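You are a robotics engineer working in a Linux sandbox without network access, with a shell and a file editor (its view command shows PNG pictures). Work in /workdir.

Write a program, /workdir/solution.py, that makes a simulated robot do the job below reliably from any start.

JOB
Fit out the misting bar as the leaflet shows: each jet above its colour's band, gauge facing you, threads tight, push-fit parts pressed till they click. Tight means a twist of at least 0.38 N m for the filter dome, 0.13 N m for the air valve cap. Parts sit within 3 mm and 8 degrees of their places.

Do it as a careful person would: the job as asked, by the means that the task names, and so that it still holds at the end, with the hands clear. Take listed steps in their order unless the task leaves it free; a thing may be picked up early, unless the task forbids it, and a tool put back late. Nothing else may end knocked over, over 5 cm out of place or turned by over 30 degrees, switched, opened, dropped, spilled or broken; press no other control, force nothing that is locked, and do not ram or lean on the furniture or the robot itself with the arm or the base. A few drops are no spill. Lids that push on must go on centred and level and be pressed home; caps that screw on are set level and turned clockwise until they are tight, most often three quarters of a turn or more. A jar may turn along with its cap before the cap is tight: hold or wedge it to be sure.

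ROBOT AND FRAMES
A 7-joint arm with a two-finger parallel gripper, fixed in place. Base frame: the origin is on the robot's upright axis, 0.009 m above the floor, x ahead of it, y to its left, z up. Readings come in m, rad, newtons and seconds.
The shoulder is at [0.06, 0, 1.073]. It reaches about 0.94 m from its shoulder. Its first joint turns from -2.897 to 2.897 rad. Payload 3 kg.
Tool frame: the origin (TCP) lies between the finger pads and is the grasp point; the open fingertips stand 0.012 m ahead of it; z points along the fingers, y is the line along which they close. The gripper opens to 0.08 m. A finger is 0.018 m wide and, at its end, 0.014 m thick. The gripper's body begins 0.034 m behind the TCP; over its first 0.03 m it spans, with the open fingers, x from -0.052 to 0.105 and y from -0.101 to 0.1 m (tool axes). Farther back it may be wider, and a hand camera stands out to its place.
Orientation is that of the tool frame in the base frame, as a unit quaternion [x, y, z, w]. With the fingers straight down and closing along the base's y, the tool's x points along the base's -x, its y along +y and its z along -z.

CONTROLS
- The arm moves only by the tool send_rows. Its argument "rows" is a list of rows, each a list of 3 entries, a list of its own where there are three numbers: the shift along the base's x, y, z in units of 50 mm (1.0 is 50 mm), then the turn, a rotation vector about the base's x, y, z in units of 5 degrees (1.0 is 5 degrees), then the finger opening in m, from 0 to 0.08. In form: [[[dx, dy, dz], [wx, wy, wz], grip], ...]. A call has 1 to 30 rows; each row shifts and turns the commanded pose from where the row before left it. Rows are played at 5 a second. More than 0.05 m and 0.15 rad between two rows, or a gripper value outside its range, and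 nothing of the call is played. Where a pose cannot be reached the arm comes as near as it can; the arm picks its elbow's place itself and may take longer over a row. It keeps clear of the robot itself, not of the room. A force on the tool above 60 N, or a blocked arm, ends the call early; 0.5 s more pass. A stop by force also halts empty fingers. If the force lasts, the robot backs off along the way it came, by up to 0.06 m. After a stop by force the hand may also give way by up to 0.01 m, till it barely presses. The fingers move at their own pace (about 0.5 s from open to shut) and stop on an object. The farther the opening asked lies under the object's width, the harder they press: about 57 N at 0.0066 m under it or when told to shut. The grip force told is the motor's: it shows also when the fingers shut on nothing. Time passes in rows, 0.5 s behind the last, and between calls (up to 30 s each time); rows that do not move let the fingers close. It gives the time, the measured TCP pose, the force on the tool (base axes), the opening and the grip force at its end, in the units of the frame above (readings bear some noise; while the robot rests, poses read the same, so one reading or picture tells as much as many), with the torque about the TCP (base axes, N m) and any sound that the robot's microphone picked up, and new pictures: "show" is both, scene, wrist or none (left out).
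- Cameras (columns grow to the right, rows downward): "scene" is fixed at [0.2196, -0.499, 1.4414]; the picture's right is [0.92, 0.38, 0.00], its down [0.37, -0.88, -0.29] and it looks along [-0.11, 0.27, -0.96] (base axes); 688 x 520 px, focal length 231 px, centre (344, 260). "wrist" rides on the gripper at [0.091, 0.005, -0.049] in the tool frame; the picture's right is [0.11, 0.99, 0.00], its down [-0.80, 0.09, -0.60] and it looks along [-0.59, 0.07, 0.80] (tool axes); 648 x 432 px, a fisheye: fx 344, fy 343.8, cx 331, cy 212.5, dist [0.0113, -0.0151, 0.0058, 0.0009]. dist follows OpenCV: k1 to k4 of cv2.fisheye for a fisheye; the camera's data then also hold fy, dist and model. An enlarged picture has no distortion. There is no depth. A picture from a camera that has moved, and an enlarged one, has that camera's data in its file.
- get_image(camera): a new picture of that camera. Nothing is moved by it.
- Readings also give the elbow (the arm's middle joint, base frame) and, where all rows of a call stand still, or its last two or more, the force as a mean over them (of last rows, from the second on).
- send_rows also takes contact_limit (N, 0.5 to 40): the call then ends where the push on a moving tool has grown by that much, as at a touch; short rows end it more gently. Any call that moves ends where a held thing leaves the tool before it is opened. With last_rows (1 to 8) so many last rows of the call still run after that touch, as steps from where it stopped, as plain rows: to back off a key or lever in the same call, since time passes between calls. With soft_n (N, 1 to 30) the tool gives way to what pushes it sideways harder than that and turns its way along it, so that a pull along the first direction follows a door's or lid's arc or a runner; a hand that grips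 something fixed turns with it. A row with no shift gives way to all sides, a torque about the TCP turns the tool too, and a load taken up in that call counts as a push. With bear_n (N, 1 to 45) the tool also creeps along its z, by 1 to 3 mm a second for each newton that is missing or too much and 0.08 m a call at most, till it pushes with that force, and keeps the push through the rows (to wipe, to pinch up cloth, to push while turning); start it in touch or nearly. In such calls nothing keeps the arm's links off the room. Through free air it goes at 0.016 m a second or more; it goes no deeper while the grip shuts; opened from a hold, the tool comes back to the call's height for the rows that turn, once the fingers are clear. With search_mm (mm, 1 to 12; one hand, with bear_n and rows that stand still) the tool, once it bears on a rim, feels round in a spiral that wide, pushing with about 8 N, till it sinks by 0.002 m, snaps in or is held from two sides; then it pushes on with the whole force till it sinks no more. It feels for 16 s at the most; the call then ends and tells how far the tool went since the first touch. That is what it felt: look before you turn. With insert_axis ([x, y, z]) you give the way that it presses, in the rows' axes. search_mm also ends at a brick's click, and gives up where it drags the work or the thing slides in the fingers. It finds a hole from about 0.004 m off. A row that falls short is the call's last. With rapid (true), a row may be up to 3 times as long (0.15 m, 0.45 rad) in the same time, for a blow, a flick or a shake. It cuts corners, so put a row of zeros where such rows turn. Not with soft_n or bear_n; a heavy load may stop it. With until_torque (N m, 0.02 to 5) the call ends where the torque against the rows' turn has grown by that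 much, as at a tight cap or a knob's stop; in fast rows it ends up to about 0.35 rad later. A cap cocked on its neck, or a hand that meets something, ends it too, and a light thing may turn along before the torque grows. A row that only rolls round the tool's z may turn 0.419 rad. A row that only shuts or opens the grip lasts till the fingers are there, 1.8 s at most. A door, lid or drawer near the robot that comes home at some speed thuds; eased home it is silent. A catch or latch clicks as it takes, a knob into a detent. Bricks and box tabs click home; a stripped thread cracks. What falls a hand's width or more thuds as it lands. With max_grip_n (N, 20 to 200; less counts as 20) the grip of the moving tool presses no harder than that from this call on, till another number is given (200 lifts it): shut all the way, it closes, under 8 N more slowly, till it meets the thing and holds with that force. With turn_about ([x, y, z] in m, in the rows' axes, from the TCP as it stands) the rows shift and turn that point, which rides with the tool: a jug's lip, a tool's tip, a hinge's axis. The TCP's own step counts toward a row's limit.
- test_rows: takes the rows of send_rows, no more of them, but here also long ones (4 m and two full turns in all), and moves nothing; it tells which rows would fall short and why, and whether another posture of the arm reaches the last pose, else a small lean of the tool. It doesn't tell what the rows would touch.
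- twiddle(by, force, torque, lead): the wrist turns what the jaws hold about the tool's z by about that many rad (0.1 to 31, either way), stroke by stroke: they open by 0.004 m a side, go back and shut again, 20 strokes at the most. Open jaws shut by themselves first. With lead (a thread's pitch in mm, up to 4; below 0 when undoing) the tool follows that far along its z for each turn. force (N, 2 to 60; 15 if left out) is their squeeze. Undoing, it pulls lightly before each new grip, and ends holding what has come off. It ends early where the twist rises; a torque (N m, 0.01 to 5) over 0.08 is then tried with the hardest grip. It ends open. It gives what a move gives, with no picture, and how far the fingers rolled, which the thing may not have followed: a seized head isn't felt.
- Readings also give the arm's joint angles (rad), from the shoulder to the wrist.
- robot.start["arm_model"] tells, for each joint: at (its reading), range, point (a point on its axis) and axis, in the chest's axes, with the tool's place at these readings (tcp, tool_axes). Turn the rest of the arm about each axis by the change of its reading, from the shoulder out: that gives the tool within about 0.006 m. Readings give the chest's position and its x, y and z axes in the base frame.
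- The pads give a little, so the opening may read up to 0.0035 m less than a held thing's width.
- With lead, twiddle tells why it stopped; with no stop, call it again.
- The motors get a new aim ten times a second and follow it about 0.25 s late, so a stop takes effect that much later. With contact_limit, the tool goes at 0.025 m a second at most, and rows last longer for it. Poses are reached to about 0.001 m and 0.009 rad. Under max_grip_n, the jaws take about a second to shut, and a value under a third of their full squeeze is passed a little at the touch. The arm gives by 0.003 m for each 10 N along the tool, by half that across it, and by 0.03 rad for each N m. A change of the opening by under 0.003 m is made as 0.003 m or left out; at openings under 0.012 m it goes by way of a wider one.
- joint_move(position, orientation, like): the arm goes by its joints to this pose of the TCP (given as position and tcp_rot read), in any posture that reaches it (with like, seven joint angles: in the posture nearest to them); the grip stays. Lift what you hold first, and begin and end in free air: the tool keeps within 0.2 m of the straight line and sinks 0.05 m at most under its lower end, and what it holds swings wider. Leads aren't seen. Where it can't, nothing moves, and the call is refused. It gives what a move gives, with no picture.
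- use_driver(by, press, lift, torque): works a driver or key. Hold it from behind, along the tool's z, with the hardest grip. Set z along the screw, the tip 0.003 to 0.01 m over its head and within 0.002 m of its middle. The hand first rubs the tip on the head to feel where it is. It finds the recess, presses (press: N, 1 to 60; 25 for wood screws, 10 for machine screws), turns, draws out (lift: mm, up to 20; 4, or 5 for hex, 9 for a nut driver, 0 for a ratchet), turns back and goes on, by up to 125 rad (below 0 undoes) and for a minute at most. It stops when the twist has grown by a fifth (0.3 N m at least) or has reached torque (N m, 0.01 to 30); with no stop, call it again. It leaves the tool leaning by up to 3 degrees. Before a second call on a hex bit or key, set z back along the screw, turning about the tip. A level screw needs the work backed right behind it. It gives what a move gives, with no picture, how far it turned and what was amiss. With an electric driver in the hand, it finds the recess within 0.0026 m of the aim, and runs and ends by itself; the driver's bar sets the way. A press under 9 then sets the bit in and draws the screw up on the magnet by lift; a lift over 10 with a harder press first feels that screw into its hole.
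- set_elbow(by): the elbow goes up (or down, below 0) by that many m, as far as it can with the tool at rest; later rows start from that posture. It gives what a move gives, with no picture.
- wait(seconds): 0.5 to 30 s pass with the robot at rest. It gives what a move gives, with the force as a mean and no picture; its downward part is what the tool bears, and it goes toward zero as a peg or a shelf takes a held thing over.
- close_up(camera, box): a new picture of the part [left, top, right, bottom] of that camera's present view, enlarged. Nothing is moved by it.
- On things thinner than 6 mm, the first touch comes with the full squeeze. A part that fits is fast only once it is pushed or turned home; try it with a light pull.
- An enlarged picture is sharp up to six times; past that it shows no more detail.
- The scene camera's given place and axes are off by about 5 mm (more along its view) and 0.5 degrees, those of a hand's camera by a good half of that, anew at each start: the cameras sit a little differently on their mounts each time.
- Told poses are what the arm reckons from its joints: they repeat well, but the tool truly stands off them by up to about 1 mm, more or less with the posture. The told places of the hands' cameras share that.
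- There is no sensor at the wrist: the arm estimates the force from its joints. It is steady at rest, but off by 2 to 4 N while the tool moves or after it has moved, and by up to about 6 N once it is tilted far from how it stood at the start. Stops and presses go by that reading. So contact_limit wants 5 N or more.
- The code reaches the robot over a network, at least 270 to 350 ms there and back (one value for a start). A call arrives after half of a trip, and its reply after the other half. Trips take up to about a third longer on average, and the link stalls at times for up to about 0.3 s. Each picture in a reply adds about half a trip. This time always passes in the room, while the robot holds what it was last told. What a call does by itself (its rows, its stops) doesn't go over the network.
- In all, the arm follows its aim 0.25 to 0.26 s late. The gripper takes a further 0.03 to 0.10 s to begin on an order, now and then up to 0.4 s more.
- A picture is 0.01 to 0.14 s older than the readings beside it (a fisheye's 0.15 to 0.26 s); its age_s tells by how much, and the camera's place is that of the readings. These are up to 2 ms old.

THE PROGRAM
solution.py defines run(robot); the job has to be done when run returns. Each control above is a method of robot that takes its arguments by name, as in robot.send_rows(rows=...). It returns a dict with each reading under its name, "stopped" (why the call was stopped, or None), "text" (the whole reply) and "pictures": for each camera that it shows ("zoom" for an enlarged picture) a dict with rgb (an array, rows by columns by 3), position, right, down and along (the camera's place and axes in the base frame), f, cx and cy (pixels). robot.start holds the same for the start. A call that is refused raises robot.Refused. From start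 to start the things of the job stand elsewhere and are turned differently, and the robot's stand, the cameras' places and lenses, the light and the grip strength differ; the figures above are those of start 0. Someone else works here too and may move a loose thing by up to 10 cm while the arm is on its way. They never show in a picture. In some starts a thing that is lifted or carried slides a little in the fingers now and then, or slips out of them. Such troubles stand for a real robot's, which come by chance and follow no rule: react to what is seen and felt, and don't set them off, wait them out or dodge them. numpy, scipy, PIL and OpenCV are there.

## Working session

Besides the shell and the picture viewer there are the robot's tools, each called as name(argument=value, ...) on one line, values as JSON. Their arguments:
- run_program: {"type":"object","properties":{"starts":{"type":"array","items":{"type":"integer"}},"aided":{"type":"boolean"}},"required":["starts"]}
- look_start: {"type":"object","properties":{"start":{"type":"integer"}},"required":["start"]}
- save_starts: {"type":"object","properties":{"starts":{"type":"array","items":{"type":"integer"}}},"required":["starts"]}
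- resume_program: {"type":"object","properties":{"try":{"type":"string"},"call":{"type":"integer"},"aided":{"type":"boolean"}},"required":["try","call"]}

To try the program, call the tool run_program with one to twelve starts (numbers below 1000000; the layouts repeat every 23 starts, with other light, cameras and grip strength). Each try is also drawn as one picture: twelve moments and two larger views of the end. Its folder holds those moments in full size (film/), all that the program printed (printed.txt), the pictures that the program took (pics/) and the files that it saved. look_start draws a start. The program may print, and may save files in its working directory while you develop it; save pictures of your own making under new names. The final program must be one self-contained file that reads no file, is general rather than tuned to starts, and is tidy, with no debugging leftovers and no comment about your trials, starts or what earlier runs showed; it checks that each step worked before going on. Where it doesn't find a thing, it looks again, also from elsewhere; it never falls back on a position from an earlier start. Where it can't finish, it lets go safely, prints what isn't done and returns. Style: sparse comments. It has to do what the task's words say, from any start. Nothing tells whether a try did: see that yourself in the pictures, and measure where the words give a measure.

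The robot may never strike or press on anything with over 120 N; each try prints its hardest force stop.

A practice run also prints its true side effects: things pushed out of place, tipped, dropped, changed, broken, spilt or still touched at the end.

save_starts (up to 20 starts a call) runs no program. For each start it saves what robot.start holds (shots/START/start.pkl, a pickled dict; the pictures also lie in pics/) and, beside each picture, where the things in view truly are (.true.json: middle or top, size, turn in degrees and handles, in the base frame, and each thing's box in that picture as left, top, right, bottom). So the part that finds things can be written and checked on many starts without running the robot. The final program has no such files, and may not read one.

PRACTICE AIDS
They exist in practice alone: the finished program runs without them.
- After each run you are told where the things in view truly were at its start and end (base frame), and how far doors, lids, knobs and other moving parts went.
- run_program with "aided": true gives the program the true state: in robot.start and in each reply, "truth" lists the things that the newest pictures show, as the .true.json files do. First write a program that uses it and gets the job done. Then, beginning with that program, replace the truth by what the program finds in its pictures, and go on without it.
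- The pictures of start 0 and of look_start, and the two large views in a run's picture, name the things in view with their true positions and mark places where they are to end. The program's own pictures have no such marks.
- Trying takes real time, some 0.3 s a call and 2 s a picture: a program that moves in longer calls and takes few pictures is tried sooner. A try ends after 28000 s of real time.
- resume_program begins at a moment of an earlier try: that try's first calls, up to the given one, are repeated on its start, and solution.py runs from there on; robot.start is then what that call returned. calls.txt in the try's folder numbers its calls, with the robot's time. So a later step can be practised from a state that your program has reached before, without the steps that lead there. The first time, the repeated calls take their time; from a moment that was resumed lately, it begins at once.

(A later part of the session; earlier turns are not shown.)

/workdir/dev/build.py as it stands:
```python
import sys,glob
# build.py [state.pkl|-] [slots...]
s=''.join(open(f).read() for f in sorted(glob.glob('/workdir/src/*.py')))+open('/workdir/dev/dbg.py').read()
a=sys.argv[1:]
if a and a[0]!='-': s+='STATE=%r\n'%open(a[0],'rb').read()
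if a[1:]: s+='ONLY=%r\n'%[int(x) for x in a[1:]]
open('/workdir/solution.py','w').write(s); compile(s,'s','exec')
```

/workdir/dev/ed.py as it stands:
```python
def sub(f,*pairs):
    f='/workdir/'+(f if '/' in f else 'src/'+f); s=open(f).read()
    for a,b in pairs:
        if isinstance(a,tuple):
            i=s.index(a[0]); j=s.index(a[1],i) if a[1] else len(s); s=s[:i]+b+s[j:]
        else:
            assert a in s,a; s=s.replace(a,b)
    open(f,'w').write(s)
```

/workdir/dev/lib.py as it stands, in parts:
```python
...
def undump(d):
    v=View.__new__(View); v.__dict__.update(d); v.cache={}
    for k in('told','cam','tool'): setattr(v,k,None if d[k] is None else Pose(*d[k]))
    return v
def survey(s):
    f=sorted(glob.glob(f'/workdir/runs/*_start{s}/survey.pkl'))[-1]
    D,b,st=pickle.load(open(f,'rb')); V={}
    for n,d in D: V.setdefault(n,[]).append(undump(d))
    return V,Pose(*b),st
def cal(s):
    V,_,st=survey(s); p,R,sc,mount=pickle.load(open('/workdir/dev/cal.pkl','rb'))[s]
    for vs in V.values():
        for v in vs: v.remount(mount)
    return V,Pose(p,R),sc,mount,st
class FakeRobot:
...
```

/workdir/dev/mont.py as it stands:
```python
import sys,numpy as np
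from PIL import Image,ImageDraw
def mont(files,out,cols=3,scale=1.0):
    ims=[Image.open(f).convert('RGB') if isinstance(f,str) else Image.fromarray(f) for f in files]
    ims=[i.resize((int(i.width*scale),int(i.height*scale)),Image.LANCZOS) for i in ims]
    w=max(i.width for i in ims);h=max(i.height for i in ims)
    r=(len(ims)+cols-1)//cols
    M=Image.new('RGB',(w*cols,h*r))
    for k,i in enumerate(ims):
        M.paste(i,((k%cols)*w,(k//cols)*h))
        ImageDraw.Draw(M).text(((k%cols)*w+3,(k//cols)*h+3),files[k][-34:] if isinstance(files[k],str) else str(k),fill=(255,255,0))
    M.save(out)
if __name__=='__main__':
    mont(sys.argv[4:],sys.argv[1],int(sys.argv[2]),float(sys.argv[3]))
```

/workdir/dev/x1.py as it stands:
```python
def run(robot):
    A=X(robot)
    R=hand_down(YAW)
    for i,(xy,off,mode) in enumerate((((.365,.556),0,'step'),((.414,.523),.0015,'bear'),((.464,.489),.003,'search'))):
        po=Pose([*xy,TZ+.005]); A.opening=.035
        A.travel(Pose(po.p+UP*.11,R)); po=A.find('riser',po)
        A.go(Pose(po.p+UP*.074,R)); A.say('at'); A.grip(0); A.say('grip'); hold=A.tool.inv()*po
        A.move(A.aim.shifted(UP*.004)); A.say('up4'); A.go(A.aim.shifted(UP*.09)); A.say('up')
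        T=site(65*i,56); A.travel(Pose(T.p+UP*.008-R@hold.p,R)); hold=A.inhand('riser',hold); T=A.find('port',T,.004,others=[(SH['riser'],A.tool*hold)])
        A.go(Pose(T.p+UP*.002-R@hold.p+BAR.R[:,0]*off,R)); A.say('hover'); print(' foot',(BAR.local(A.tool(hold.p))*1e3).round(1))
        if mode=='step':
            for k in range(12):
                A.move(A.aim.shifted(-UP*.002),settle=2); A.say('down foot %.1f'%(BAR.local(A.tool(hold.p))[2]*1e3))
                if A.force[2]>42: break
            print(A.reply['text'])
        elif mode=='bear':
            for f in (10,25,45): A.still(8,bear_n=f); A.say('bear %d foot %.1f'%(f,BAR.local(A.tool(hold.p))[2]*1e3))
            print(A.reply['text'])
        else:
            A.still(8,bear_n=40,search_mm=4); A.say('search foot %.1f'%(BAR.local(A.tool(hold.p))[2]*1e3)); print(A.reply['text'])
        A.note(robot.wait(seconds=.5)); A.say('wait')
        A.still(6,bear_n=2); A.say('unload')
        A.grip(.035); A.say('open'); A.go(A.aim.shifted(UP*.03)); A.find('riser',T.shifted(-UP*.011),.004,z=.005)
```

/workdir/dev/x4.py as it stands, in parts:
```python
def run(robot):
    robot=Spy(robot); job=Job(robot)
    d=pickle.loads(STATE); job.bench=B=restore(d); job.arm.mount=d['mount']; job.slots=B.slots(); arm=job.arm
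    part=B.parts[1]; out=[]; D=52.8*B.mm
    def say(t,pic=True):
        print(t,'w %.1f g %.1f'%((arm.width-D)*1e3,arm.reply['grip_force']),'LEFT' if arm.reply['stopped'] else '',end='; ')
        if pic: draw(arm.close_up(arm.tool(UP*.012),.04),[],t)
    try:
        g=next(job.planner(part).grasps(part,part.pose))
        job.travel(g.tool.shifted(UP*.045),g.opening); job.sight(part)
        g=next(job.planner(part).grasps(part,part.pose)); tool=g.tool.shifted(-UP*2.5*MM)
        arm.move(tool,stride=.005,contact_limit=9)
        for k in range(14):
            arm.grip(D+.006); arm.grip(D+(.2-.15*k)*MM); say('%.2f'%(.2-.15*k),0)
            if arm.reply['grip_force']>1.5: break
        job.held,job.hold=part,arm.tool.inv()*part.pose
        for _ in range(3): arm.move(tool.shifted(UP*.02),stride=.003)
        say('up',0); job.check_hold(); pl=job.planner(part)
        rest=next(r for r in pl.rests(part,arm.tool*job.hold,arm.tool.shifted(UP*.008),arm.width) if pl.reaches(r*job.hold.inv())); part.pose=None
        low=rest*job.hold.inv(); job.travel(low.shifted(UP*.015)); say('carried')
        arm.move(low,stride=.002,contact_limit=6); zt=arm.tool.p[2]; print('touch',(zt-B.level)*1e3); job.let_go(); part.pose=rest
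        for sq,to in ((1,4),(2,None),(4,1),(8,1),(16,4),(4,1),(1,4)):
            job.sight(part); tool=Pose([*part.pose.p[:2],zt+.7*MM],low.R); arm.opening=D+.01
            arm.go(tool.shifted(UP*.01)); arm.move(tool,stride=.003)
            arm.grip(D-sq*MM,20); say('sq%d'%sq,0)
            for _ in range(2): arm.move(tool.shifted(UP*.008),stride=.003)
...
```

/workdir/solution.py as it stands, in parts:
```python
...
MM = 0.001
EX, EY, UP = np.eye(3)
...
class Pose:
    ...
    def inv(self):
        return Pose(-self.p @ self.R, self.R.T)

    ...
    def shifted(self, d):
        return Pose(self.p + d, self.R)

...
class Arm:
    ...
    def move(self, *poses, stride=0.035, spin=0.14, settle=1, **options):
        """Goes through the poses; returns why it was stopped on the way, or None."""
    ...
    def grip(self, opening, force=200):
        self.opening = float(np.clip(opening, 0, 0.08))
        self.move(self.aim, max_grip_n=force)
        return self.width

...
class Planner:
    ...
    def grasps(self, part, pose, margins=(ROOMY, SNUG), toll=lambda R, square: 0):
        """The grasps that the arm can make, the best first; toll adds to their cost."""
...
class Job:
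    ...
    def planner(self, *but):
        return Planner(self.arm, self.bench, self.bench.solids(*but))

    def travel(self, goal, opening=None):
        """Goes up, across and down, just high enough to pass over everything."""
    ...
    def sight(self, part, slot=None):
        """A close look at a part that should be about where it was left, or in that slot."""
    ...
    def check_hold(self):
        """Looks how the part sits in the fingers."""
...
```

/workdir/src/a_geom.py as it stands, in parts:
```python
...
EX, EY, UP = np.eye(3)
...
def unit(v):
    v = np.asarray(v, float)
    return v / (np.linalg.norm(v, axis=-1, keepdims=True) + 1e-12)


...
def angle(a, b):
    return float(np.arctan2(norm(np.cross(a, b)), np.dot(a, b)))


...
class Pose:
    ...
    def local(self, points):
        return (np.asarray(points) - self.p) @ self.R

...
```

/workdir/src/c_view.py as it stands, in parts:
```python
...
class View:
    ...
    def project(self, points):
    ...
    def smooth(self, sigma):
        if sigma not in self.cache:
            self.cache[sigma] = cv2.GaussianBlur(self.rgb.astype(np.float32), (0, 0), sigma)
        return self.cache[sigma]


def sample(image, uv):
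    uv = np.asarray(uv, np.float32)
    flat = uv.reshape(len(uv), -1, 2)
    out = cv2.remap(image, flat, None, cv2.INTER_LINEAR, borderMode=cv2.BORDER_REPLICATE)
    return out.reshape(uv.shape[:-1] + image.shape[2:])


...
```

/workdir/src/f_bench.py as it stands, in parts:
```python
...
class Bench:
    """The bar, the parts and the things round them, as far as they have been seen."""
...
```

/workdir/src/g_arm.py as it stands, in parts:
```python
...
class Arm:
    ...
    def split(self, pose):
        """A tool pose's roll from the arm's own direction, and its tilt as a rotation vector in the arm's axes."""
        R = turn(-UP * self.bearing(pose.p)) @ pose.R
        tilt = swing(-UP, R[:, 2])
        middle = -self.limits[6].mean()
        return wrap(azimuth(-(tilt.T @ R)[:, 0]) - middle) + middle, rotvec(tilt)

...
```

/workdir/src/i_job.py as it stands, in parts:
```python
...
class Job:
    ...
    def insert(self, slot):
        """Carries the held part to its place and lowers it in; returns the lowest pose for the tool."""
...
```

```bash
cd /workdir; python - <<'EOF'
s=open('dev/x4.py').read()
a=s.index("        g=next(job.planner(part)"); b=s.index("pl=job.planner(part)")
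s=s[:a]+'''        for k in range(12):
            arm.grip(.062); arm.grip(.056-.0001*k); r=arm.reply; q=robot.wait(seconds=1.5); print('%.1f: %.2f/%.1f %.2f/%.1f'%(56-.1*k,arm.width*1e3,r['grip_force'],q['gripper_width']*1e3,q['grip_force']),end='; ')
        for n in range(5):
            g=next(job.planner(part).grasps(part,part.pose))
            job.travel(g.tool.shifted(UP*.045),g.opening); job.sight(part)
            g=next(job.planner(part).grasps(part,part.pose)); tool=g.tool.shifted(-UP*2.5*MM)
            arm.move(tool,stride=.005,contact_limit=9)
            w0=arm.grip(0,20); arm.grip(w0+.006); arm.grip(w0+.4*MM); say('grip',0)
            job.held,job.hold=part,arm.tool.inv()*part.pose
            for _ in range(3): arm.move(tool.shifted(UP*.02),stride=.003)
            say('up',0)
            try: job.check_hold(); break
            except Setback: job.held=None; print('lost')
        '''+s[b:]
open('dev/x4.py','w').write(s)
EOF
python dev/build.py runs/023_start0/s075.pkl; cat dev/x4.py >> solution.py
```

```text
(no output)
```

resume_program(try="023_start0", call=75)

```text
start 0: the program ran to its end; ended at 410 s after 141 calls; force stops 0; side effects: none; picture: runs/028_start0/film.png
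truly, at the start (base frame, m): seal ring middle [0.713, -0.156, 0.759], turned -145.0 degrees; valve float middle [0.642, -0.097, 0.75], turned -32.0 degrees; mesh cartridge middle [0.363, -0.66, 0.762], turned 76.0 degrees; filter dome middle [0.546, -0.337, 0.757], turned 113.0 degrees; air valve cap middle [0.309, -0.766, 0.744], turned -134.0 degrees; small pressure gauge middle [0.602, -0.261, 0.765], turned -2.0 degrees; mist riser middle [0.484, -0.48, 0.778], turned 50.0 degrees; mist riser middle [0.43, -0.512, 0.778], turned -162.0 degrees; mist riser middle [0.375, -0.545, 0.778], turned 144.0 degrees; mist riser middle [0.321, -0.577, 0.778], turned 145.0 degrees; blue jet middle [0.205, -0.612, 0.74], turned -54.0 degrees; orange jet middle [0.39, -0.334, 0.74], turned 43.0 degrees; green jet middle [0.554, -0.686, 0.74], turned -119.0 degrees; red jet middle [0.594, -0.59, 0.739], turned -100.0 degrees; mist spreader middle [0.496, -0.232, 0.74], turned 120.0 degrees; mist spreader middle [0.553, -0.137, 0.74], turned 151.0 degrees
truly, at the end (base frame, m): seal ring middle [0.679, -0.024, 0.733], turned -143.0 degrees; valve float middle [0.46, -0.635, 0.804], turned -74.0 degrees; mesh cartridge middle [0.363, -0.66, 0.762], turned 76.0 degrees; filter dome middle [0.546, -0.337, 0.757], turned 113.0 degrees; air valve cap middle [0.309, -0.766, 0.744], turned -134.0 degrees; small pressure gauge middle [0.602, -0.261, 0.765], turned -2.0 degrees; mist riser middle [0.484, -0.48, 0.778], turned 50.0 degrees; mist riser middle [0.43, -0.512, 0.778], turned -162.0 degrees; mist riser middle [0.375, -0.545, 0.778], turned 144.0 degrees; mist riser middle [0.321, -0.577, 0.778], turned 145.0 degrees; blue jet middle [0.205, -0.612, 0.74], turned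 -54.0 degrees; orange jet middle [0.39, -0.334, 0.74], turned 43.0 degrees; green jet middle [0.267, -0.656, 0.74], turned 120.0 degrees; red jet middle [0.257, -0.614, 0.74], turned -72.0 degrees; mist spreader middle [0.496, -0.232, 0.74], turned 120.0 degrees; mist spreader middle [0.553, -0.137, 0.74], turned 151.0 degrees
56.0: 55.90/0.0 55.90/0.2; 55.9: 55.90/0.1 55.90/0.0; 55.8: 55.90/0.0 55.90/0.0; 55.7: 55.90/0.0 55.90/0.1; 55.6: 55.90/0.1 55.90/0.0; 55.5: 55.10/0.0 55.10/0.1; 55.4: 55.10/0.1 55.10/0.1; 55.3: 55.10/0.0 55.10/0.0; 55.2: 55.10/0.0 55.10/0.2; 55.1: 55.10/0.1 55.10/0.0; 55.0: 55.10/0.2 55.10/0.0; 54.9: 55.10/0.0 55.10/0.0; grip w -0.6 g 3.5 ; up w -1.3 g 0.5 ; carried w -1.3 g 0.8 ; touch 14.112183582460137
sq1 w -0.9 g 0.3 ; up1 w -1.3 g 0.1 ; shaken1 w -1.3 g 0.0 ; to4 w -4.3 g 0.0 ; 
sq2 w -2.1 g 0.0 ; up2 w -2.1 g 0.1 ; shaken2 w -2.1 g 0.0 ; 
sq4 w -4.3 g 0.1 ; up4 w -4.3 g 0.1 ; shaken4 w -4.3 g 0.1 ; to1 w -0.9 g 0.1 ; 
sq8 w -8.7 g 0.0 ; up8 w -8.7 g 0.1 ; shaken8 w -8.7 g 0.0 ; to1 w -0.9 g 0.1 ; 
sq16 w -14.6 g 0.0 ; up16 w -14.6 g 0.1 ; shaken16 w -14.6 g 0.2 ; to4 w -3.5 g 0.1 ; 
sq4 w -4.6 g 0.1 ; up4 w -4.6 g 0.0 ; shaken4 w -4.6 g 0.2 ; to1 w -0.6 g 0.1 ; 
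sq1 w -1.3 g 0.6 ; up1 w -1.3 g 0.1 ; shaken1 w -1.3 g 0.0 ; to4 w -4.3 g 0.0 ;
```

```bash
cd /workdir; python dev/mont.py /tmp/m.png 7 0.28 $(ls runs/028_start0/d*.jpg | grep -v see_)
```

```text
(no output)
```

View /tmp/m.png

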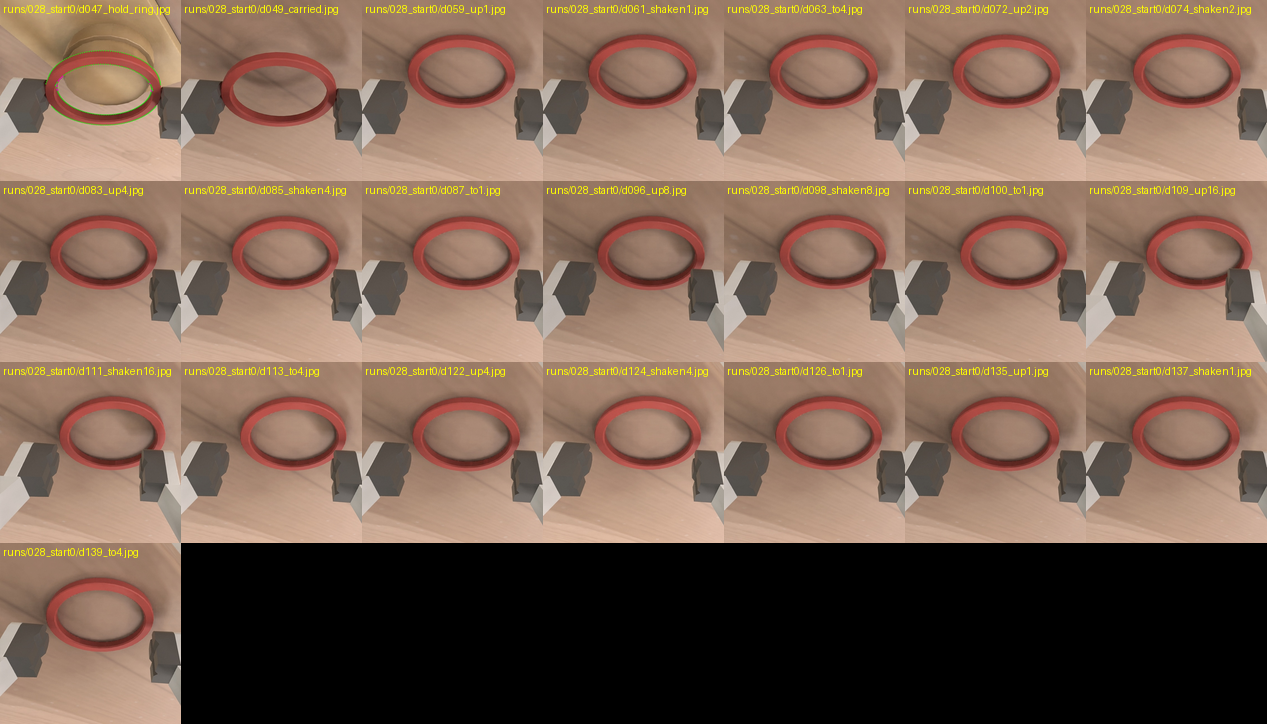

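```bash
cd /workdir
cat > dev/lg.sh <<'EOF'
# lg.sh run : short event log
grep -E "^==|SETBACK|FAILED|left the|thud|Error" /workdir/runs/$1/log.txt | sed -E 's/ \{[^}]*\}//; s/ +/ /g; s/SETBACK/SB/; s/the //g' | cut -c1-${2:-110}
EOF
for s in 0 2 7 8; do echo "=========== $s"; sh dev/lg.sh 023_start$s | grep -B1 -E "^SB|FAILED|left|thud" | grep -v "^--" | uniq | grep -v ring | head -24; done
```

```text
=========== 0
== #451 slot 17 spreader [-263.9 36.7 -0.6] tilt 0.6 az 172
 #479 send 2 t1151 [206.3 6.5 165.9] F [ 1. -2. 2.] w29.6 g0.1 thud 
SB sight spreader is not where it was expected
== #483 slot 17 spreader None
SB advance there is no room to grip spreader
== #539 slot 17 spreader [-179.4 26.3 16.6] tilt 82.6 az 90
SB advance there is no room to grip spreader
== #541 slot 17 spreader [-179.4 26.3 16.6] tilt 82.6 az 90
SB advance there is no room to grip spreader
SB fill arm did not get through (out of reach)
=========== 2
== #426 slot 16 spreader [-37.6 -68.5 -0.2] tilt 0.3 az 119
SB insert spreader does not go into its place
 #468 send 2 t1088 [129.3 -1.7 197. ] F [1. 1. 1.] w29.3 g0.0 thud 
== #469 slot 16 spreader None
SB sight spreader is not where it was expected
== #491 slot 16 spreader None
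SB sight spreader is not where it was expected
== #513 slot 16 spreader None
SB sight spreader is not where it was expected
== #535 slot 16 spreader None
SB sight spreader is not where it was expected
== #557 slot 16 spreader None
SB sight spreader is not where it was expected
FAILED spreader
== #579 slot 17 spreader None
SB sight spreader is not where it was expected
== #601 slot 17 spreader None
SB sight spreader is not where it was expected
== #623 slot 17 spreader None
SB sight spreader is not where it was expected
== #645 slot 17 spreader None
SB sight spreader is not where it was expected
== #667 slot 17 spreader None
SB sight spreader is not where it was expected
=========== 7
SB sight red jet is not where it was expected
== #522 slot 10 blue jet [ 197.5 -220.9 8.4] tilt 90.0 az -36
 #529 send 30 t1321 [ 45.1 -50.4 161.4] F [2. 1. 1.] w0.0 g44.7 stopped in row 28: held thing left tool thud 
SB insert arm did not get through (stopped in row 28: held thing left tool; commanded pose is now measured one
SB check_hold blue jet is not seen in fingers
=========== 8
== #33 slot 0 float [379.1 -47.3 -0.2] tilt 0.4 az -107
 #40 send 20 t92 [378.8 -47.6 140.8] F [-0. 0. -2.] w0.0 g0.1 stopped in row 6: held thing left tool 
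SB insert arm did not get through (stopped in row 6: held thing left tool; commanded pose is now measured one)
SB check_hold float is not seen in fingers
== #399 slot 13 red jet [271.9 150.1 8.4] tilt 89.6 az -21
SB advance there is no room to grip red jet
== #401 slot 13 red jet [271.9 150.1 8.4] tilt 89.6 az -21
SB advance there is no room to grip red jet
== #403 slot 13 red jet [271.9 150.1 8.4] tilt 89.6 az -21
SB advance there is no room to grip red jet
== #405 slot 13 red jet [271.9 150.1 8.4] tilt 89.6 az -21
SB advance there is no room to grip red jet
== #407 slot 13 red jet [271.9 150.1 8.4] tilt 89.6 az -21
SB advance there is no room to grip red jet
== #409 slot 13 red jet [271.9 150.1 8.4] tilt 89.6 az -21
SB advance there is no room to grip red jet
FAILED red jet
== #544 slot 17 spreader [209.1 3.1 131.9] tilt 0.3 az 107
FAILED spreader
```

```bash
cd /workdir; cat > dev/ln.sh <<'EOF'
# ln.sh run from to : log lines between calls
awk -v a=$2 -v b=$3 'match($0,/#[0-9]+/){n=substr($0,RSTART+1,RLENGTH-1)+0} n>=a&&n<=b' /workdir/runs/$1/log.txt | sed -E "s/ send [0-9]+//; s/'//g; s/contact_limit: /c/; s/max_grip_n: /g/; s/ t[0-9]+ / /; s/\. / /g; s/\.\]/]/g; s/ +/ /g; s/SETBACK/SB/; s/the //g" | cut -c1-150
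EOF
sh dev/ln.sh 023_start0 451 484; echo; sh dev/ln.sh 023_start2 426 470
```

```text
 seat#451 spreader 0.88 [137.4 -0 145.3] tilt 0.1 az -34 moved [ 0.2 0 -0.4]
FILLED spreader
== #451 slot 17 spreader [-263.9 36.7 -0.6] tilt 0.6 az 172
 #452 [-263.9 34.8 58.9] F [ 0 -0 1] w44.4 g0.1 
 sight#453 spreader 0.93 [-263.5 37.5 -0.8] tilt 0.2 az 60 moved [ 0.4 0.8 -0.2]
 #454 [-262.7 36.8 47.2] F [-0 -1 2] w38.5 g0.1 
 #455 {c9} [-262.8 37 20.3] F [ 1 -1 1] w38.5 g0.1 
 #456 {g40} [-262.7 36.9 20.3] F [ 1 -1 1] w19.6 g32.8 
 #457 [-263.2 37.2 40.5] F [0 0 1] w19.6 g33.4 
 #458 [ -1.5 15.6 203 ] F [ 0 -1 1] w19.6 g33.6 
 #459 [206.9 -1.5 181.9] F [ 0 -2 1] w19.6 g33.3 
 hold#460 spreader 0.71 d [-2.24 -0.27 1.75] rot [-0.1 -5.47 0.01] grip [-2 -0.27 6.03]
 mouth#461 [ 0.13 0.22 -0.04] q [-0.33 0.77 -0.7 1.64 0.72 0.69 -0.41]
 #462 [205.2 -2.5 180.7] F [ 1 -1 1] w19.6 g33.1 
 #463 {c8} [205 -1.9 175.1] F [ 0 -1 1] w19.6 g32.5 TOUCH 
 #464 [204.7 -2.8 183.5] F [ 0 -1 1] w19.6 g32.8 
 hold#465 spreader 0.70 d [-0.35 -0.06 0.52] rot [ 0.13 -0.29 -0.03] grip [-2.35 -0.33 6.55]
 mouth#466 [ 0.23 0.06 -0.09] q [-0.35 0.79 -0.71 1.57 0.65 0.84 -0.35]
 #467 [205 -3.4 180.6] F [ 0 -0 1] w19.6 g33.0 
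 #468 {c8} [205.1 -2.9 175 ] F [ 2 -1 2] w19.6 g33.0 TOUCH 
 #469 [204.8 -3.5 183.7] F [ 1 -1 2] w19.6 g32.8 
 hold#470 spreader 0.67 d [ 4.46 -0.27 -2.88] rot [-1.89 31.62 0.97] grip [ 2.11 -0.6 3.67]
 #471 [205.4 -1.3 182.6] F [ 2 -2 2] w19.6 g33.3 
 hold#472 spreader 0.73 d [ 1.79 -0.09 -0.98] rot [-0.12 -1.16 0.14] grip [ 3.9 -0.68 2.68]
 mouth#473 [ 0.26 0.26 -0.12] q [-0.61 0.65 -0.2 1.8 1.19 -0.04 -1.02]
 #474 [205.8 2.9 179.4] F [ 1 -3 1] w19.6 g32.6 
 #475 {c8} [205.4 3.8 168.6] F [1 0 4] w19.6 g33.2 
 inserted: tool-home [-0.4 0.7 1.6] lean 41
 #476 {c16} [205.5 4.8 167.3] F [ 2 -2 2] w19.6 g32.8 TOUCH 
 #477 {c28} [206.1 5.5 167.2] F [ 0 -4 7] w19.6 g33.3 TOUCH 
 #478 {c40} [206.4 6.5 164.3] F [ 2 -1 2] w19.6 g33.6 TOUCH 
 #479 {g200} [206.3 6.5 165.9] F [ 1 -2 2] w29.6 g0.1 thud 
 #480 [205.6 6 210.8] F [ 1 -3 1] w29.6 g0.1 
SB sight spreader is not where it was expected
 seat#481 spreader 0.17 [299.2 380.1 8.6] tilt 86.2 az -12 moved [ 93.4 380.1 -137.1]
 #482 {g200} [205.4 6.1 211 ] F [ 1 -3 1] w39.6 g0.1 
 #483 [206 5.9 255.6] F [ 2 -2 1] w39.6 g0.2 
== #483 slot 17 spreader None
 #484 [227.7 -35.9 250.6] F [-0 0 1] w79.5 g0.0 

 seat#426 spreader 0.90 [ 65.1 0 137.8] tilt 0.3 az -104 moved [ 0 0 -0.3]
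FILLED spreader
== #426 slot 16 spreader [-37.6 -68.5 -0.2] tilt 0.3 az 119
 #427 [-37.9 -69.4 57.8] F [ 2 -1 -2] w45.4 g0.2 
 sight#428 spreader 0.89 [-37.5 -68.3 -0.1] tilt 0.1 az -134 moved [0.1 0.2 0.1]
 #429 [-37.7 -69.2 46 ] F [ 1 -1 -1] w37.3 g0.1 
 #430 {c9} [-37.5 -69.5 20.2] F [ 1 -1 0] w37.3 g0.1 
 #431 {g40} [-37.6 -69.4 20.3] F [ 1 -1 -0] w19.3 g38.9 
 #432 [-37.8 -69.2 39.9] F [ 2 -1 -2] w19.3 g38.9 
 #433 [129.8 -0.2 174.1] F [ 1 0 -0] w19.3 g39.6 
 #434 [129.7 -0.2 174.2] F [ 1 0 -0] w19.3 g39.1 
 hold#435 spreader 0.78 d [ 0.49 -0.08 -0.15] rot [-0.45 14.22 0.27] grip [ 0.96 -0.08 3.48]
 #436 [129.4 -0 174 ] F [ 1 -0 -2] w19.3 g39.4 
 hold#437 spreader 0.80 d [0.04 0.06 0.12] rot [ 0.08 -0.09 -0.06] grip [ 1 -0.02 3.6 ]
 mouth#438 [-0.35 -0.4 0.05] q [ 1.62 0.7 -0.62 1.84 1.36 0.19 -0.98]
 #439 [128.6 -1 170.5] F [ 1 0 -0] w19.3 g39.2 
 #440 {c8} [128.2 -0.4 167.2] F [ 1 -1 -2] w19.3 g38.8 TOUCH 
 #441 [129.4 -1.5 172.8] F [ 0 0 -3] w19.3 g38.7 
 hold#442 spreader 0.81 d [ 0.07 0 -0.14] rot [ 0.1 0.19 -0.07] grip [ 1.07 -0.02 3.46]
 mouth#443 [-0.34 -0.41 0.11] q [ 1.61 0.7 -0.61 1.84 1.36 0.18 -0.99]
 #444 [129.3 -1.3 170.3] F [ 1 0 -1] w19.3 g39.2 
 #445 {c8} [129.8 -1.3 167.2] F [ 1 -1 -1] w19.3 g38.9 TOUCH 
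 #446 [128.8 -1.7 173.4] F [ 1 -0 -2] w19.3 g39.0 
 hold#447 spreader 0.71 d [ 0.05 -0.22 0.18] rot [-0.08 -0.07 0.07] grip [ 1.12 -0.23 3.64]
 mouth#448 [-0.2 -0.46 -0.04] q [ 1.6 0.69 -0.59 1.84 1.37 0.18 -1 ]
 #449 [129.7 -0.4 170.1] F [ 0 -1 -0] w19.3 g39.6 
 #450 {c8} [129.3 -0.2 167.2] F [ 0 0 -1] w19.3 g39.3 TOUCH 
 #451 [128.7 -1.3 173.4] F [ 1 1 -2] w19.3 g38.9 
 hold#452 spreader 0.81 d [-0.07 0.03 0.15] rot [ 0.01 0.01 -0 ] grip [ 1.06 -0.21 3.78]
 mouth#453 [-0.17 -0.2 -0.15] q [ 1.6 0.69 -0.6 1.84 1.34 0.18 -0.98]
 #454 [128 -2.6 170.4] F [ 1 1 -1] w19.3 g39.1 
 #455 {c8} [127.7 -2.1 166.7] F [1 1 0] w19.3 g39.3 TOUCH 
 #456 [129.2 -1.6 173.5] F [ 1 0 -2] w19.3 g38.8 
 hold#457 spreader 0.82 d [0.06 0.21 0.1 ] rot [0 0.19 0 ] grip [1.12 0 3.88]
 mouth#458 [-0.19 -0.15 -0.09] q [ 1.59 0.69 -0.59 1.84 1.33 0.17 -0.98]
 #459 [128.2 -0.8 170.7] F [-0 0 -1] w19.3 g39.2 
 #460 {c8} [128.7 -1.3 167.1] F [0 1 0] w19.3 g38.8 TOUCH 
 #461 [128.6 -1.2 173.6] F [-1 1 -1] w19.3 g39.5 
 hold#462 spreader 0.80 d [-0.09 -0.14 -0.62] rot [-0.12 -0.26 0.1 ] grip [ 1.03 -0.14 3.26]
 mouth#463 [-0.32 -0.38 0.05] q [ 1.58 0.68 -0.57 1.84 1.35 0.16 -0.99]
 #464 [129.5 -1.8 170.3] F [0 1 0] w19.3 g39.2 
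 #465 {c8} [130.1 -2 167.2] F [-0 1 0] w19.3 g39.0 TOUCH 
SB insert spreader does not go into its place
 #466 [129.3 -1.7 197.1] F [1 1 1] w19.3 g38.8 
 hold#467 spreader 0.79 d [-0.19 0.06 0.42] rot [ 0.12 -0.21 -0.09] grip [ 0.84 -0.09 3.68]
 #468 {g200} [129.3 -1.7 197 ] F [1 1 1] w29.3 g0.0 thud 
 #469 [129.3 -1.7 241.6] F [-0 1 0] w29.3 g0.0 
== #469 slot 16 spreader None
 #470 [136.8 -16.8 245.1] F [ 2 0 -0] w79.9 g0.0 
```

```bash
cd /workdir; grep -h "hold#.*spreader" runs/023_start{7,8,12,13,21,22}/log.txt | sed -E 's/ +/ /g' | cut -c1-110; python dev/mont.py /tmp/m.png 3 0.62 runs/023_start0/d46{0,5}_h*.jpg runs/023_start0/d472_h*.jpg runs/023_start2/d4{35,42}_h*.jpg $(ls runs/023_start2/d*hold_spr*.jpg | head -1)
```

```text
 hold#671 spreader 0.97 d [-0.77 0.05 0.34] rot [-0.27 -0.33 -0. ] grip [-1.1 0.05 3.28]
 hold#687 spreader 0.93 d [-1.13 -0.45 0.37] rot [ 0.26 -0.32 -0. ] grip [-0.83 -0.45 4.06]
 hold#703 spreader 0.90 d [-0.33 -0.04 0.1 ] rot [-0.09 0.01 -0. ] grip [ 0.24 -0.04 2.88]
 hold#719 spreader 0.96 d [-1.2 -0.19 1.65] rot [ 0.14 -0.39 -0. ] grip [-1.27 -0.19 4.88]
 hold#420 spreader 0.97 d [-0.6 0.37 0.2 ] rot [ 0.36 -0.18 -0.01] grip [-1.39 0.37 4.38]
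 hold#436 spreader 0.95 d [-1.16 0.28 0.44] rot [-0.2 -0.36 -0.01] grip [-0.71 0.28 4.59]
 hold#451 spreader 0.91 d [-0.41 0.39 0.35] rot [ 0.01 -0.42 -0.01] grip [-0.18 0.39 4.96]
 hold#467 spreader 0.88 d [-1.6 0.12 0.61] rot [ 0.05 -0.46 -0.02] grip [-1.54 0.12 4.89]
 hold#484 spreader 0.94 d [-1.24 0.35 0.32] rot [ 0.22 -0.59 -0. ] grip [-1.18 0.35 4.64]
 hold#501 spreader 0.94 d [-2.18 0.32 1.08] rot [ 0.3 3.71 -0.01] grip [-2.15 0.32 5.86]
 hold#518 spreader 0.93 d [-1.97 0.26 0.5 ] rot [ 0.62 4.23 -0.01] grip [-2.02 0.26 4.88]
 hold#535 spreader 0.93 d [-1.04 0.26 0.71] rot [-0.01 -0.61 -0. ] grip [-0.94 0.26 4.75]
 hold#552 spreader 0.91 d [-0.76 0.45 0.54] rot [-0.33 -0.74 -0. ] grip [-0.54 0.45 5.37]
 hold#447 spreader 0.85 d [0.47 0.01 0.29] rot [-0.43 -4.92 -0.01] grip [0.19 0.01 3.55]
 hold#462 spreader 0.85 d [ 0.62 -0.21 -0.53] rot [ 0.12 -4.83 0.01] grip [ 0.66 -0.21 2.35]
 hold#478 spreader 0.86 d [ 0.54 -0.1 -0.17] rot [ 0.16 -4.95 -0. ] grip [ 0.86 -0.1 2.69]
 hold#494 spreader 0.82 d [0.14 0.12 0.31] rot [ 1.17 -4.74 -0.01] grip [0.37 0.12 3.62]
 hold#650 spreader 0.85 d [0.13 0.01 0.66] rot [ 0.23 -5.29 0.01] grip [0.02 0.01 3.69]
 hold#666 spreader 0.86 d [-0.38 -0.17 1.48] rot [ 0.39 -5.6 0.01] grip [-0.47 -0.17 3.29]
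 hold#683 spreader 0.82 d [-0.09 -0.03 1.16] rot [ 0.33 -5.58 -0.01] grip [-0.03 -0.03 4.23]
 hold#688 spreader 0.79 d [-0.13 0.31 -0.04] rot [-0.01 -0.14 -0.01] grip [-0.16 0.28 4.2 ]
 hold#577 spreader 0.97 d [-1.28 -0.04 -0.33] rot [ 0.33 -0.47 -0. ] grip [-0.63 -0.04 1.66]
 hold#593 spreader 0.91 d [ 3.09 0.15 -2.96] rot [-0.15 -3.4 0. ] grip [ 2.49 0.15 -0.06]
 hold#598 spreader 0.96 d [-4.08 -0.14 3.4 ] rot [-0.04 8.08 -0.02] grip [-1.6 0.01 3.34]
 hold#600 spreader 0.88 d [ 0.93 0.16 -0.83] rot [ 0.04 -0.7 -0.01] grip [-0.66 0.17 2.51]
 hold#616 spreader 0.96 d [-0.69 0.27 0.26] rot [-0.4 -0.52 -0. ] grip [-0.45 0.27 2.64]
 hold#632 spreader 0.59 d [ 4.16 0.56 -2.82] rot [ 0.12 27.27 -0.06] grip [4.39 0.56 0.15]
 hold#634 spreader 0.75 d [-5.68 -0.55 4.34] rot [ 0.09 -32.89 -0.05] grip [-1.29 0.02 4.49]
 hold#636 spreader 0.86 d [ 0.27 0.19 -0.81] rot [-0.01 5.11 -0.03] grip [-1.02 0.21 3.68]
 hold#616 spreader 0.94 d [-0.51 0.21 0.04] rot [ 0.05 0.1 -0. ] grip [-0.19 0.21 4.1 ]
 hold#632 spreader 0.94 d [-0.97 -0.18 0.21] rot [-0.04 -0.48 -0. ] grip [-0.95 -0.18 4.72]
 hold#648 spreader 0.80 d [ 0.28 -0.03 0.04] rot [-0.02 -4.93 -0.01] grip [ 0.12 -0.03 4.24]
 hold#664 spreader 0.90 d [-0.68 -0.14 0.42] rot [ 0.07 -0.31 -0. ] grip [-0.84 -0.14 4.22]
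```

View /tmp/m.png

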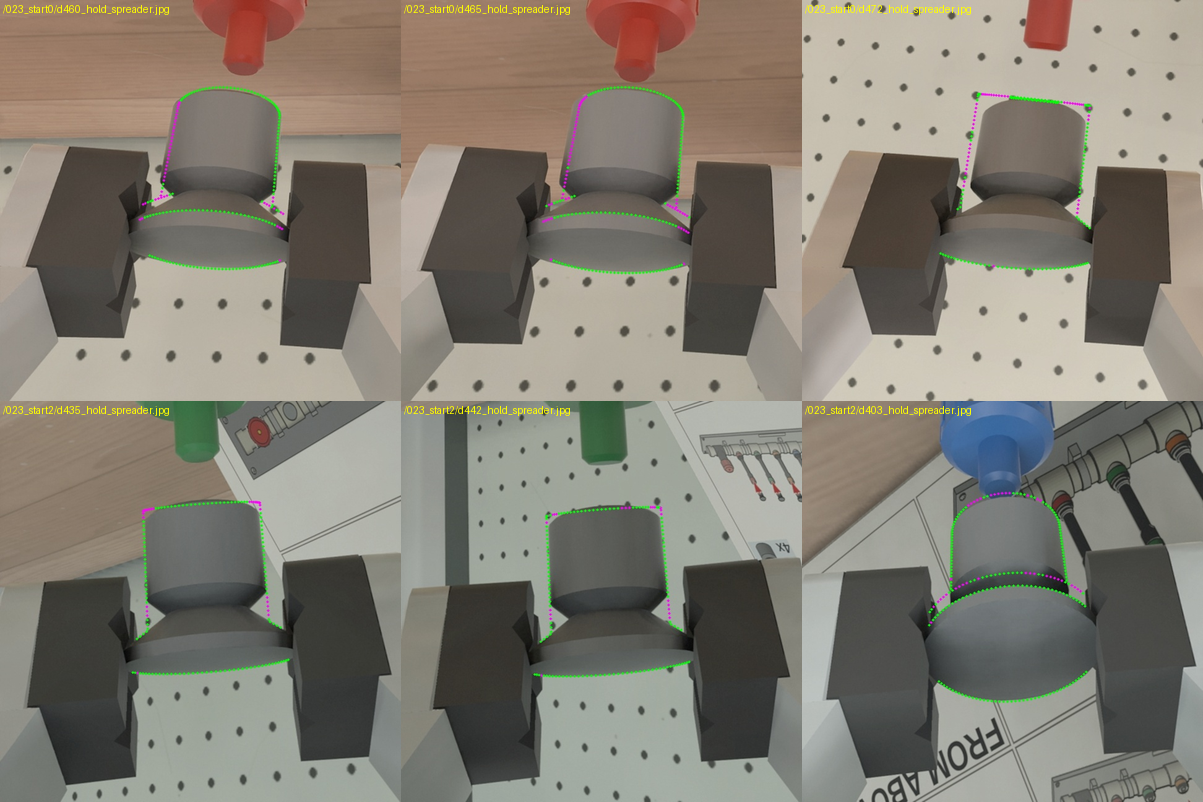

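```bash
cd /workdir; cat >> dev/lib.py <<'EOF'
def runview(run,n):
    v=undump(pickle.load(open(f'/workdir/runs/{run}/v{n:03d}.pkl','rb')))
    off=0 if run[:3] not in RESUMED else RESUMED[run[:3]]
    v.rgb=cv2.imread(f'/workdir/runs/{run}/pics/{n+off:03d}_zoom.png')[...,::-1].copy(); return v
RESUMED={}
def runbench(run,n):
    d=pickle.load(open(f'/workdir/runs/{run}/s{n:03d}.pkl','rb')); P=lambda p:p and Pose(*p)
    ca,rb=Bench.__dict__['colour_at'],Bench.read_bands; Bench.colour_at=staticmethod(lambda s:d['white']); Bench.read_bands=lambda s,v:d['bands']
    B=Bench(P(d['bar']),d['sc'],[]); Bench.colour_at,Bench.read_bands=ca,rb
    for p,(q,f,h) in zip(B.parts,d['parts']): p.pose,p.fitted,p.hue=P(q),f,h
    B.rack,B.board,B.wood,B.front=P(d['rack']),P(d['board']),d['wood'],d['front']; B.leaflet=d['leaf'] and (P(d['leaf'][0]),d['leaf'][1])
    if d['peg']: B.sites['peg']=P(d['peg'])
    A=Arm(FakeRobot(survey(int(run.split('start')[1])%23)[2])); A.mount=d['mount']
    return B,A
EOF
cat > /tmp/a.py <<'EOF'
import sys; sys.path.insert(0,'/workdir/dev')
from lib import *
ims=[]
for run,n,sn,tilts in (('023_start2',442,426,(35,45,50)),('023_start0',472,451,(31,))):
    v=runview(run,n); B,A=runbench(run,sn); sc=B.mm/MM
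    eye=v.tool.local(v.cam.p); print(eye,sc)
    top=np.array([0.3,0,3.2])*MM; d=unit(top-eye); ax=unit(np.cross(EY,d)); ax*=-np.sign(ax[2])
    print('side-on tilt',np.degrees(angle(ax,-UP)))
    r,h=np.meshgrid(np.arange(-13,13,.04),np.arange(3,-21,-.04))
    P=top+(r[...,None]*EY+h[...,None]*ax)*B.mm
    im=np.clip(255*(sample(v.smooth(.8),v.project(v.tool(P)))/255)**.6,0,255).astype(np.uint8)
    for k in range(-12,13,2): im[:,int((k+13)/.04)]=im[:,int((k+13)/.04)]*.5+np.array([0,0,127])
    for k in range(2,-21,-2): im[int((3-k)/.04)]=im[int((3-k)/.04)]*.5+np.array([0,0,127]); cv2.putText(im,str(k),(0,int((3-k)/.04)),0,.4,(255,0,0))
    ims.append(im)
cv2.imwrite('/tmp/m.png',np.hstack(ims)[...,::-1])
EOF
python /tmp/a.py
```

```text
[ WARN:0@0.264] global loadsave.cpp:275 findDecoder imread_('/workdir/runs/023_start2/pics/442_zoom.png'): can't open/read file: check file path/integrity
Traceback (most recent call last):
  File "/tmp/a.py", line 5, in <module>
    v=runview(run,n); B,A=runbench(run,sn); sc=B.mm/MM
  File "/workdir/dev/lib.py", line 51, in runview
    v.rgb=cv2.imread(f'/workdir/runs/{run}/pics/{n+off:03d}_zoom.png')[...,::-1].copy(); return v
          ~~~~~~~~~~~~~~~~~~~~~~~~~~~~~~~~~~~~~~~~~~~~~~~~~~~~~~~~~~~~^^^^^^^^^^
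TypeError: 'NoneType' object is not subscriptable
```

View /tmp/m.png

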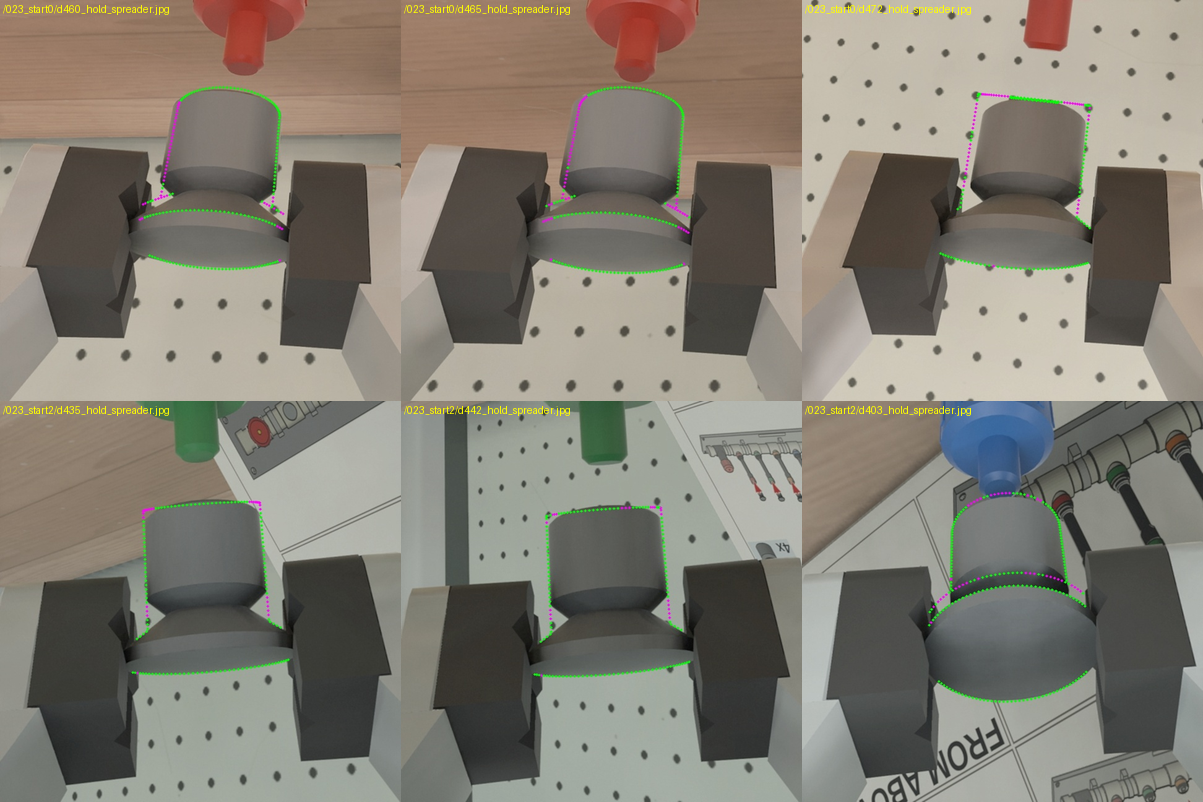

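```bash
cd /workdir; ls runs/023_start2/pics | grep png | tr '\n' ' ' | cut -c1-900; ls runs/023_start2/v*.pkl | wc -l; df -h /workdir | tail -1; du -sh runs
```

```text
000_scene.png 000_wrist.png 001_wrist.png 003_zoom.png 006_wrist.png 009_wrist.png 010_zoom.png 011_zoom.png 014_zoom.png 016_zoom.png 019_zoom.png 021_zoom.png 025_zoom.png 027_zoom.png 030_zoom.png 032_zoom.png 035_zoom.png 037_zoom.png 040_zoom.png 042_zoom.png 045_zoom.png 054_zoom.png 056_zoom.png 070_zoom.png 079_zoom.png 080_zoom.png 086_zoom.png 089_zoom.png 100_zoom.png 101_zoom.png 106_zoom.png 109_zoom.png 117_zoom.png 118_zoom.png 122_zoom.png 123_zoom.png 129_zoom.png 131_zoom.png 140_zoom.png 141_zoom.png 146_zoom.png 156_zoom.png 159_zoom.png 170_zoom.png 177_zoom.png 178_zoom.png 184_zoom.png 194_zoom.png 196_zoom.png 199_zoom.png 202_zoom.png 213_zoom.png 221_zoom.png 222_zoom.png 227_zoom.png 230_zoom.png 237_zoom.png 238_zoom.png 242_zoom.png 243_zoom.png 250_zoom.png 254_zoom.png 256_zoom.png 262_zoom.png 263_zoom.png 271_zoom.png 273_zoom.png 279_zoom.png 280_zoom.pn
233
/dev/vda        252G  3.6G   78G   5% /
2.1G	runs
```

```bash
cd /workdir; cd dev; python - <<'EOF'
from ed import sub
sub('dev/lib.py',(("    off=0 if","RESUMED={}"),"""    vs=sorted(int(f.split('/v')[-1][:-4]) for f in glob.glob(f'/workdir/runs/{run}/v*.pkl')); ps=sorted(glob.glob(f'/workdir/runs/{run}/pics/*_zoom.png'),key=lambda f:int(f.split('/')[-1].split('_')[0]))
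    v.rgb=cv2.imread(ps[vs.index(n)])[...,::-1].copy(); return v
"""))
EOF
python /tmp/a.py
```

```text
[ 0.0894  0.0022 -0.0514] 1.0009111165742361
side-on tilt 31.469364526949597
[ 0.0871  0.0062 -0.0444] 1.055638023719116
side-on tilt 28.722002062038097
```

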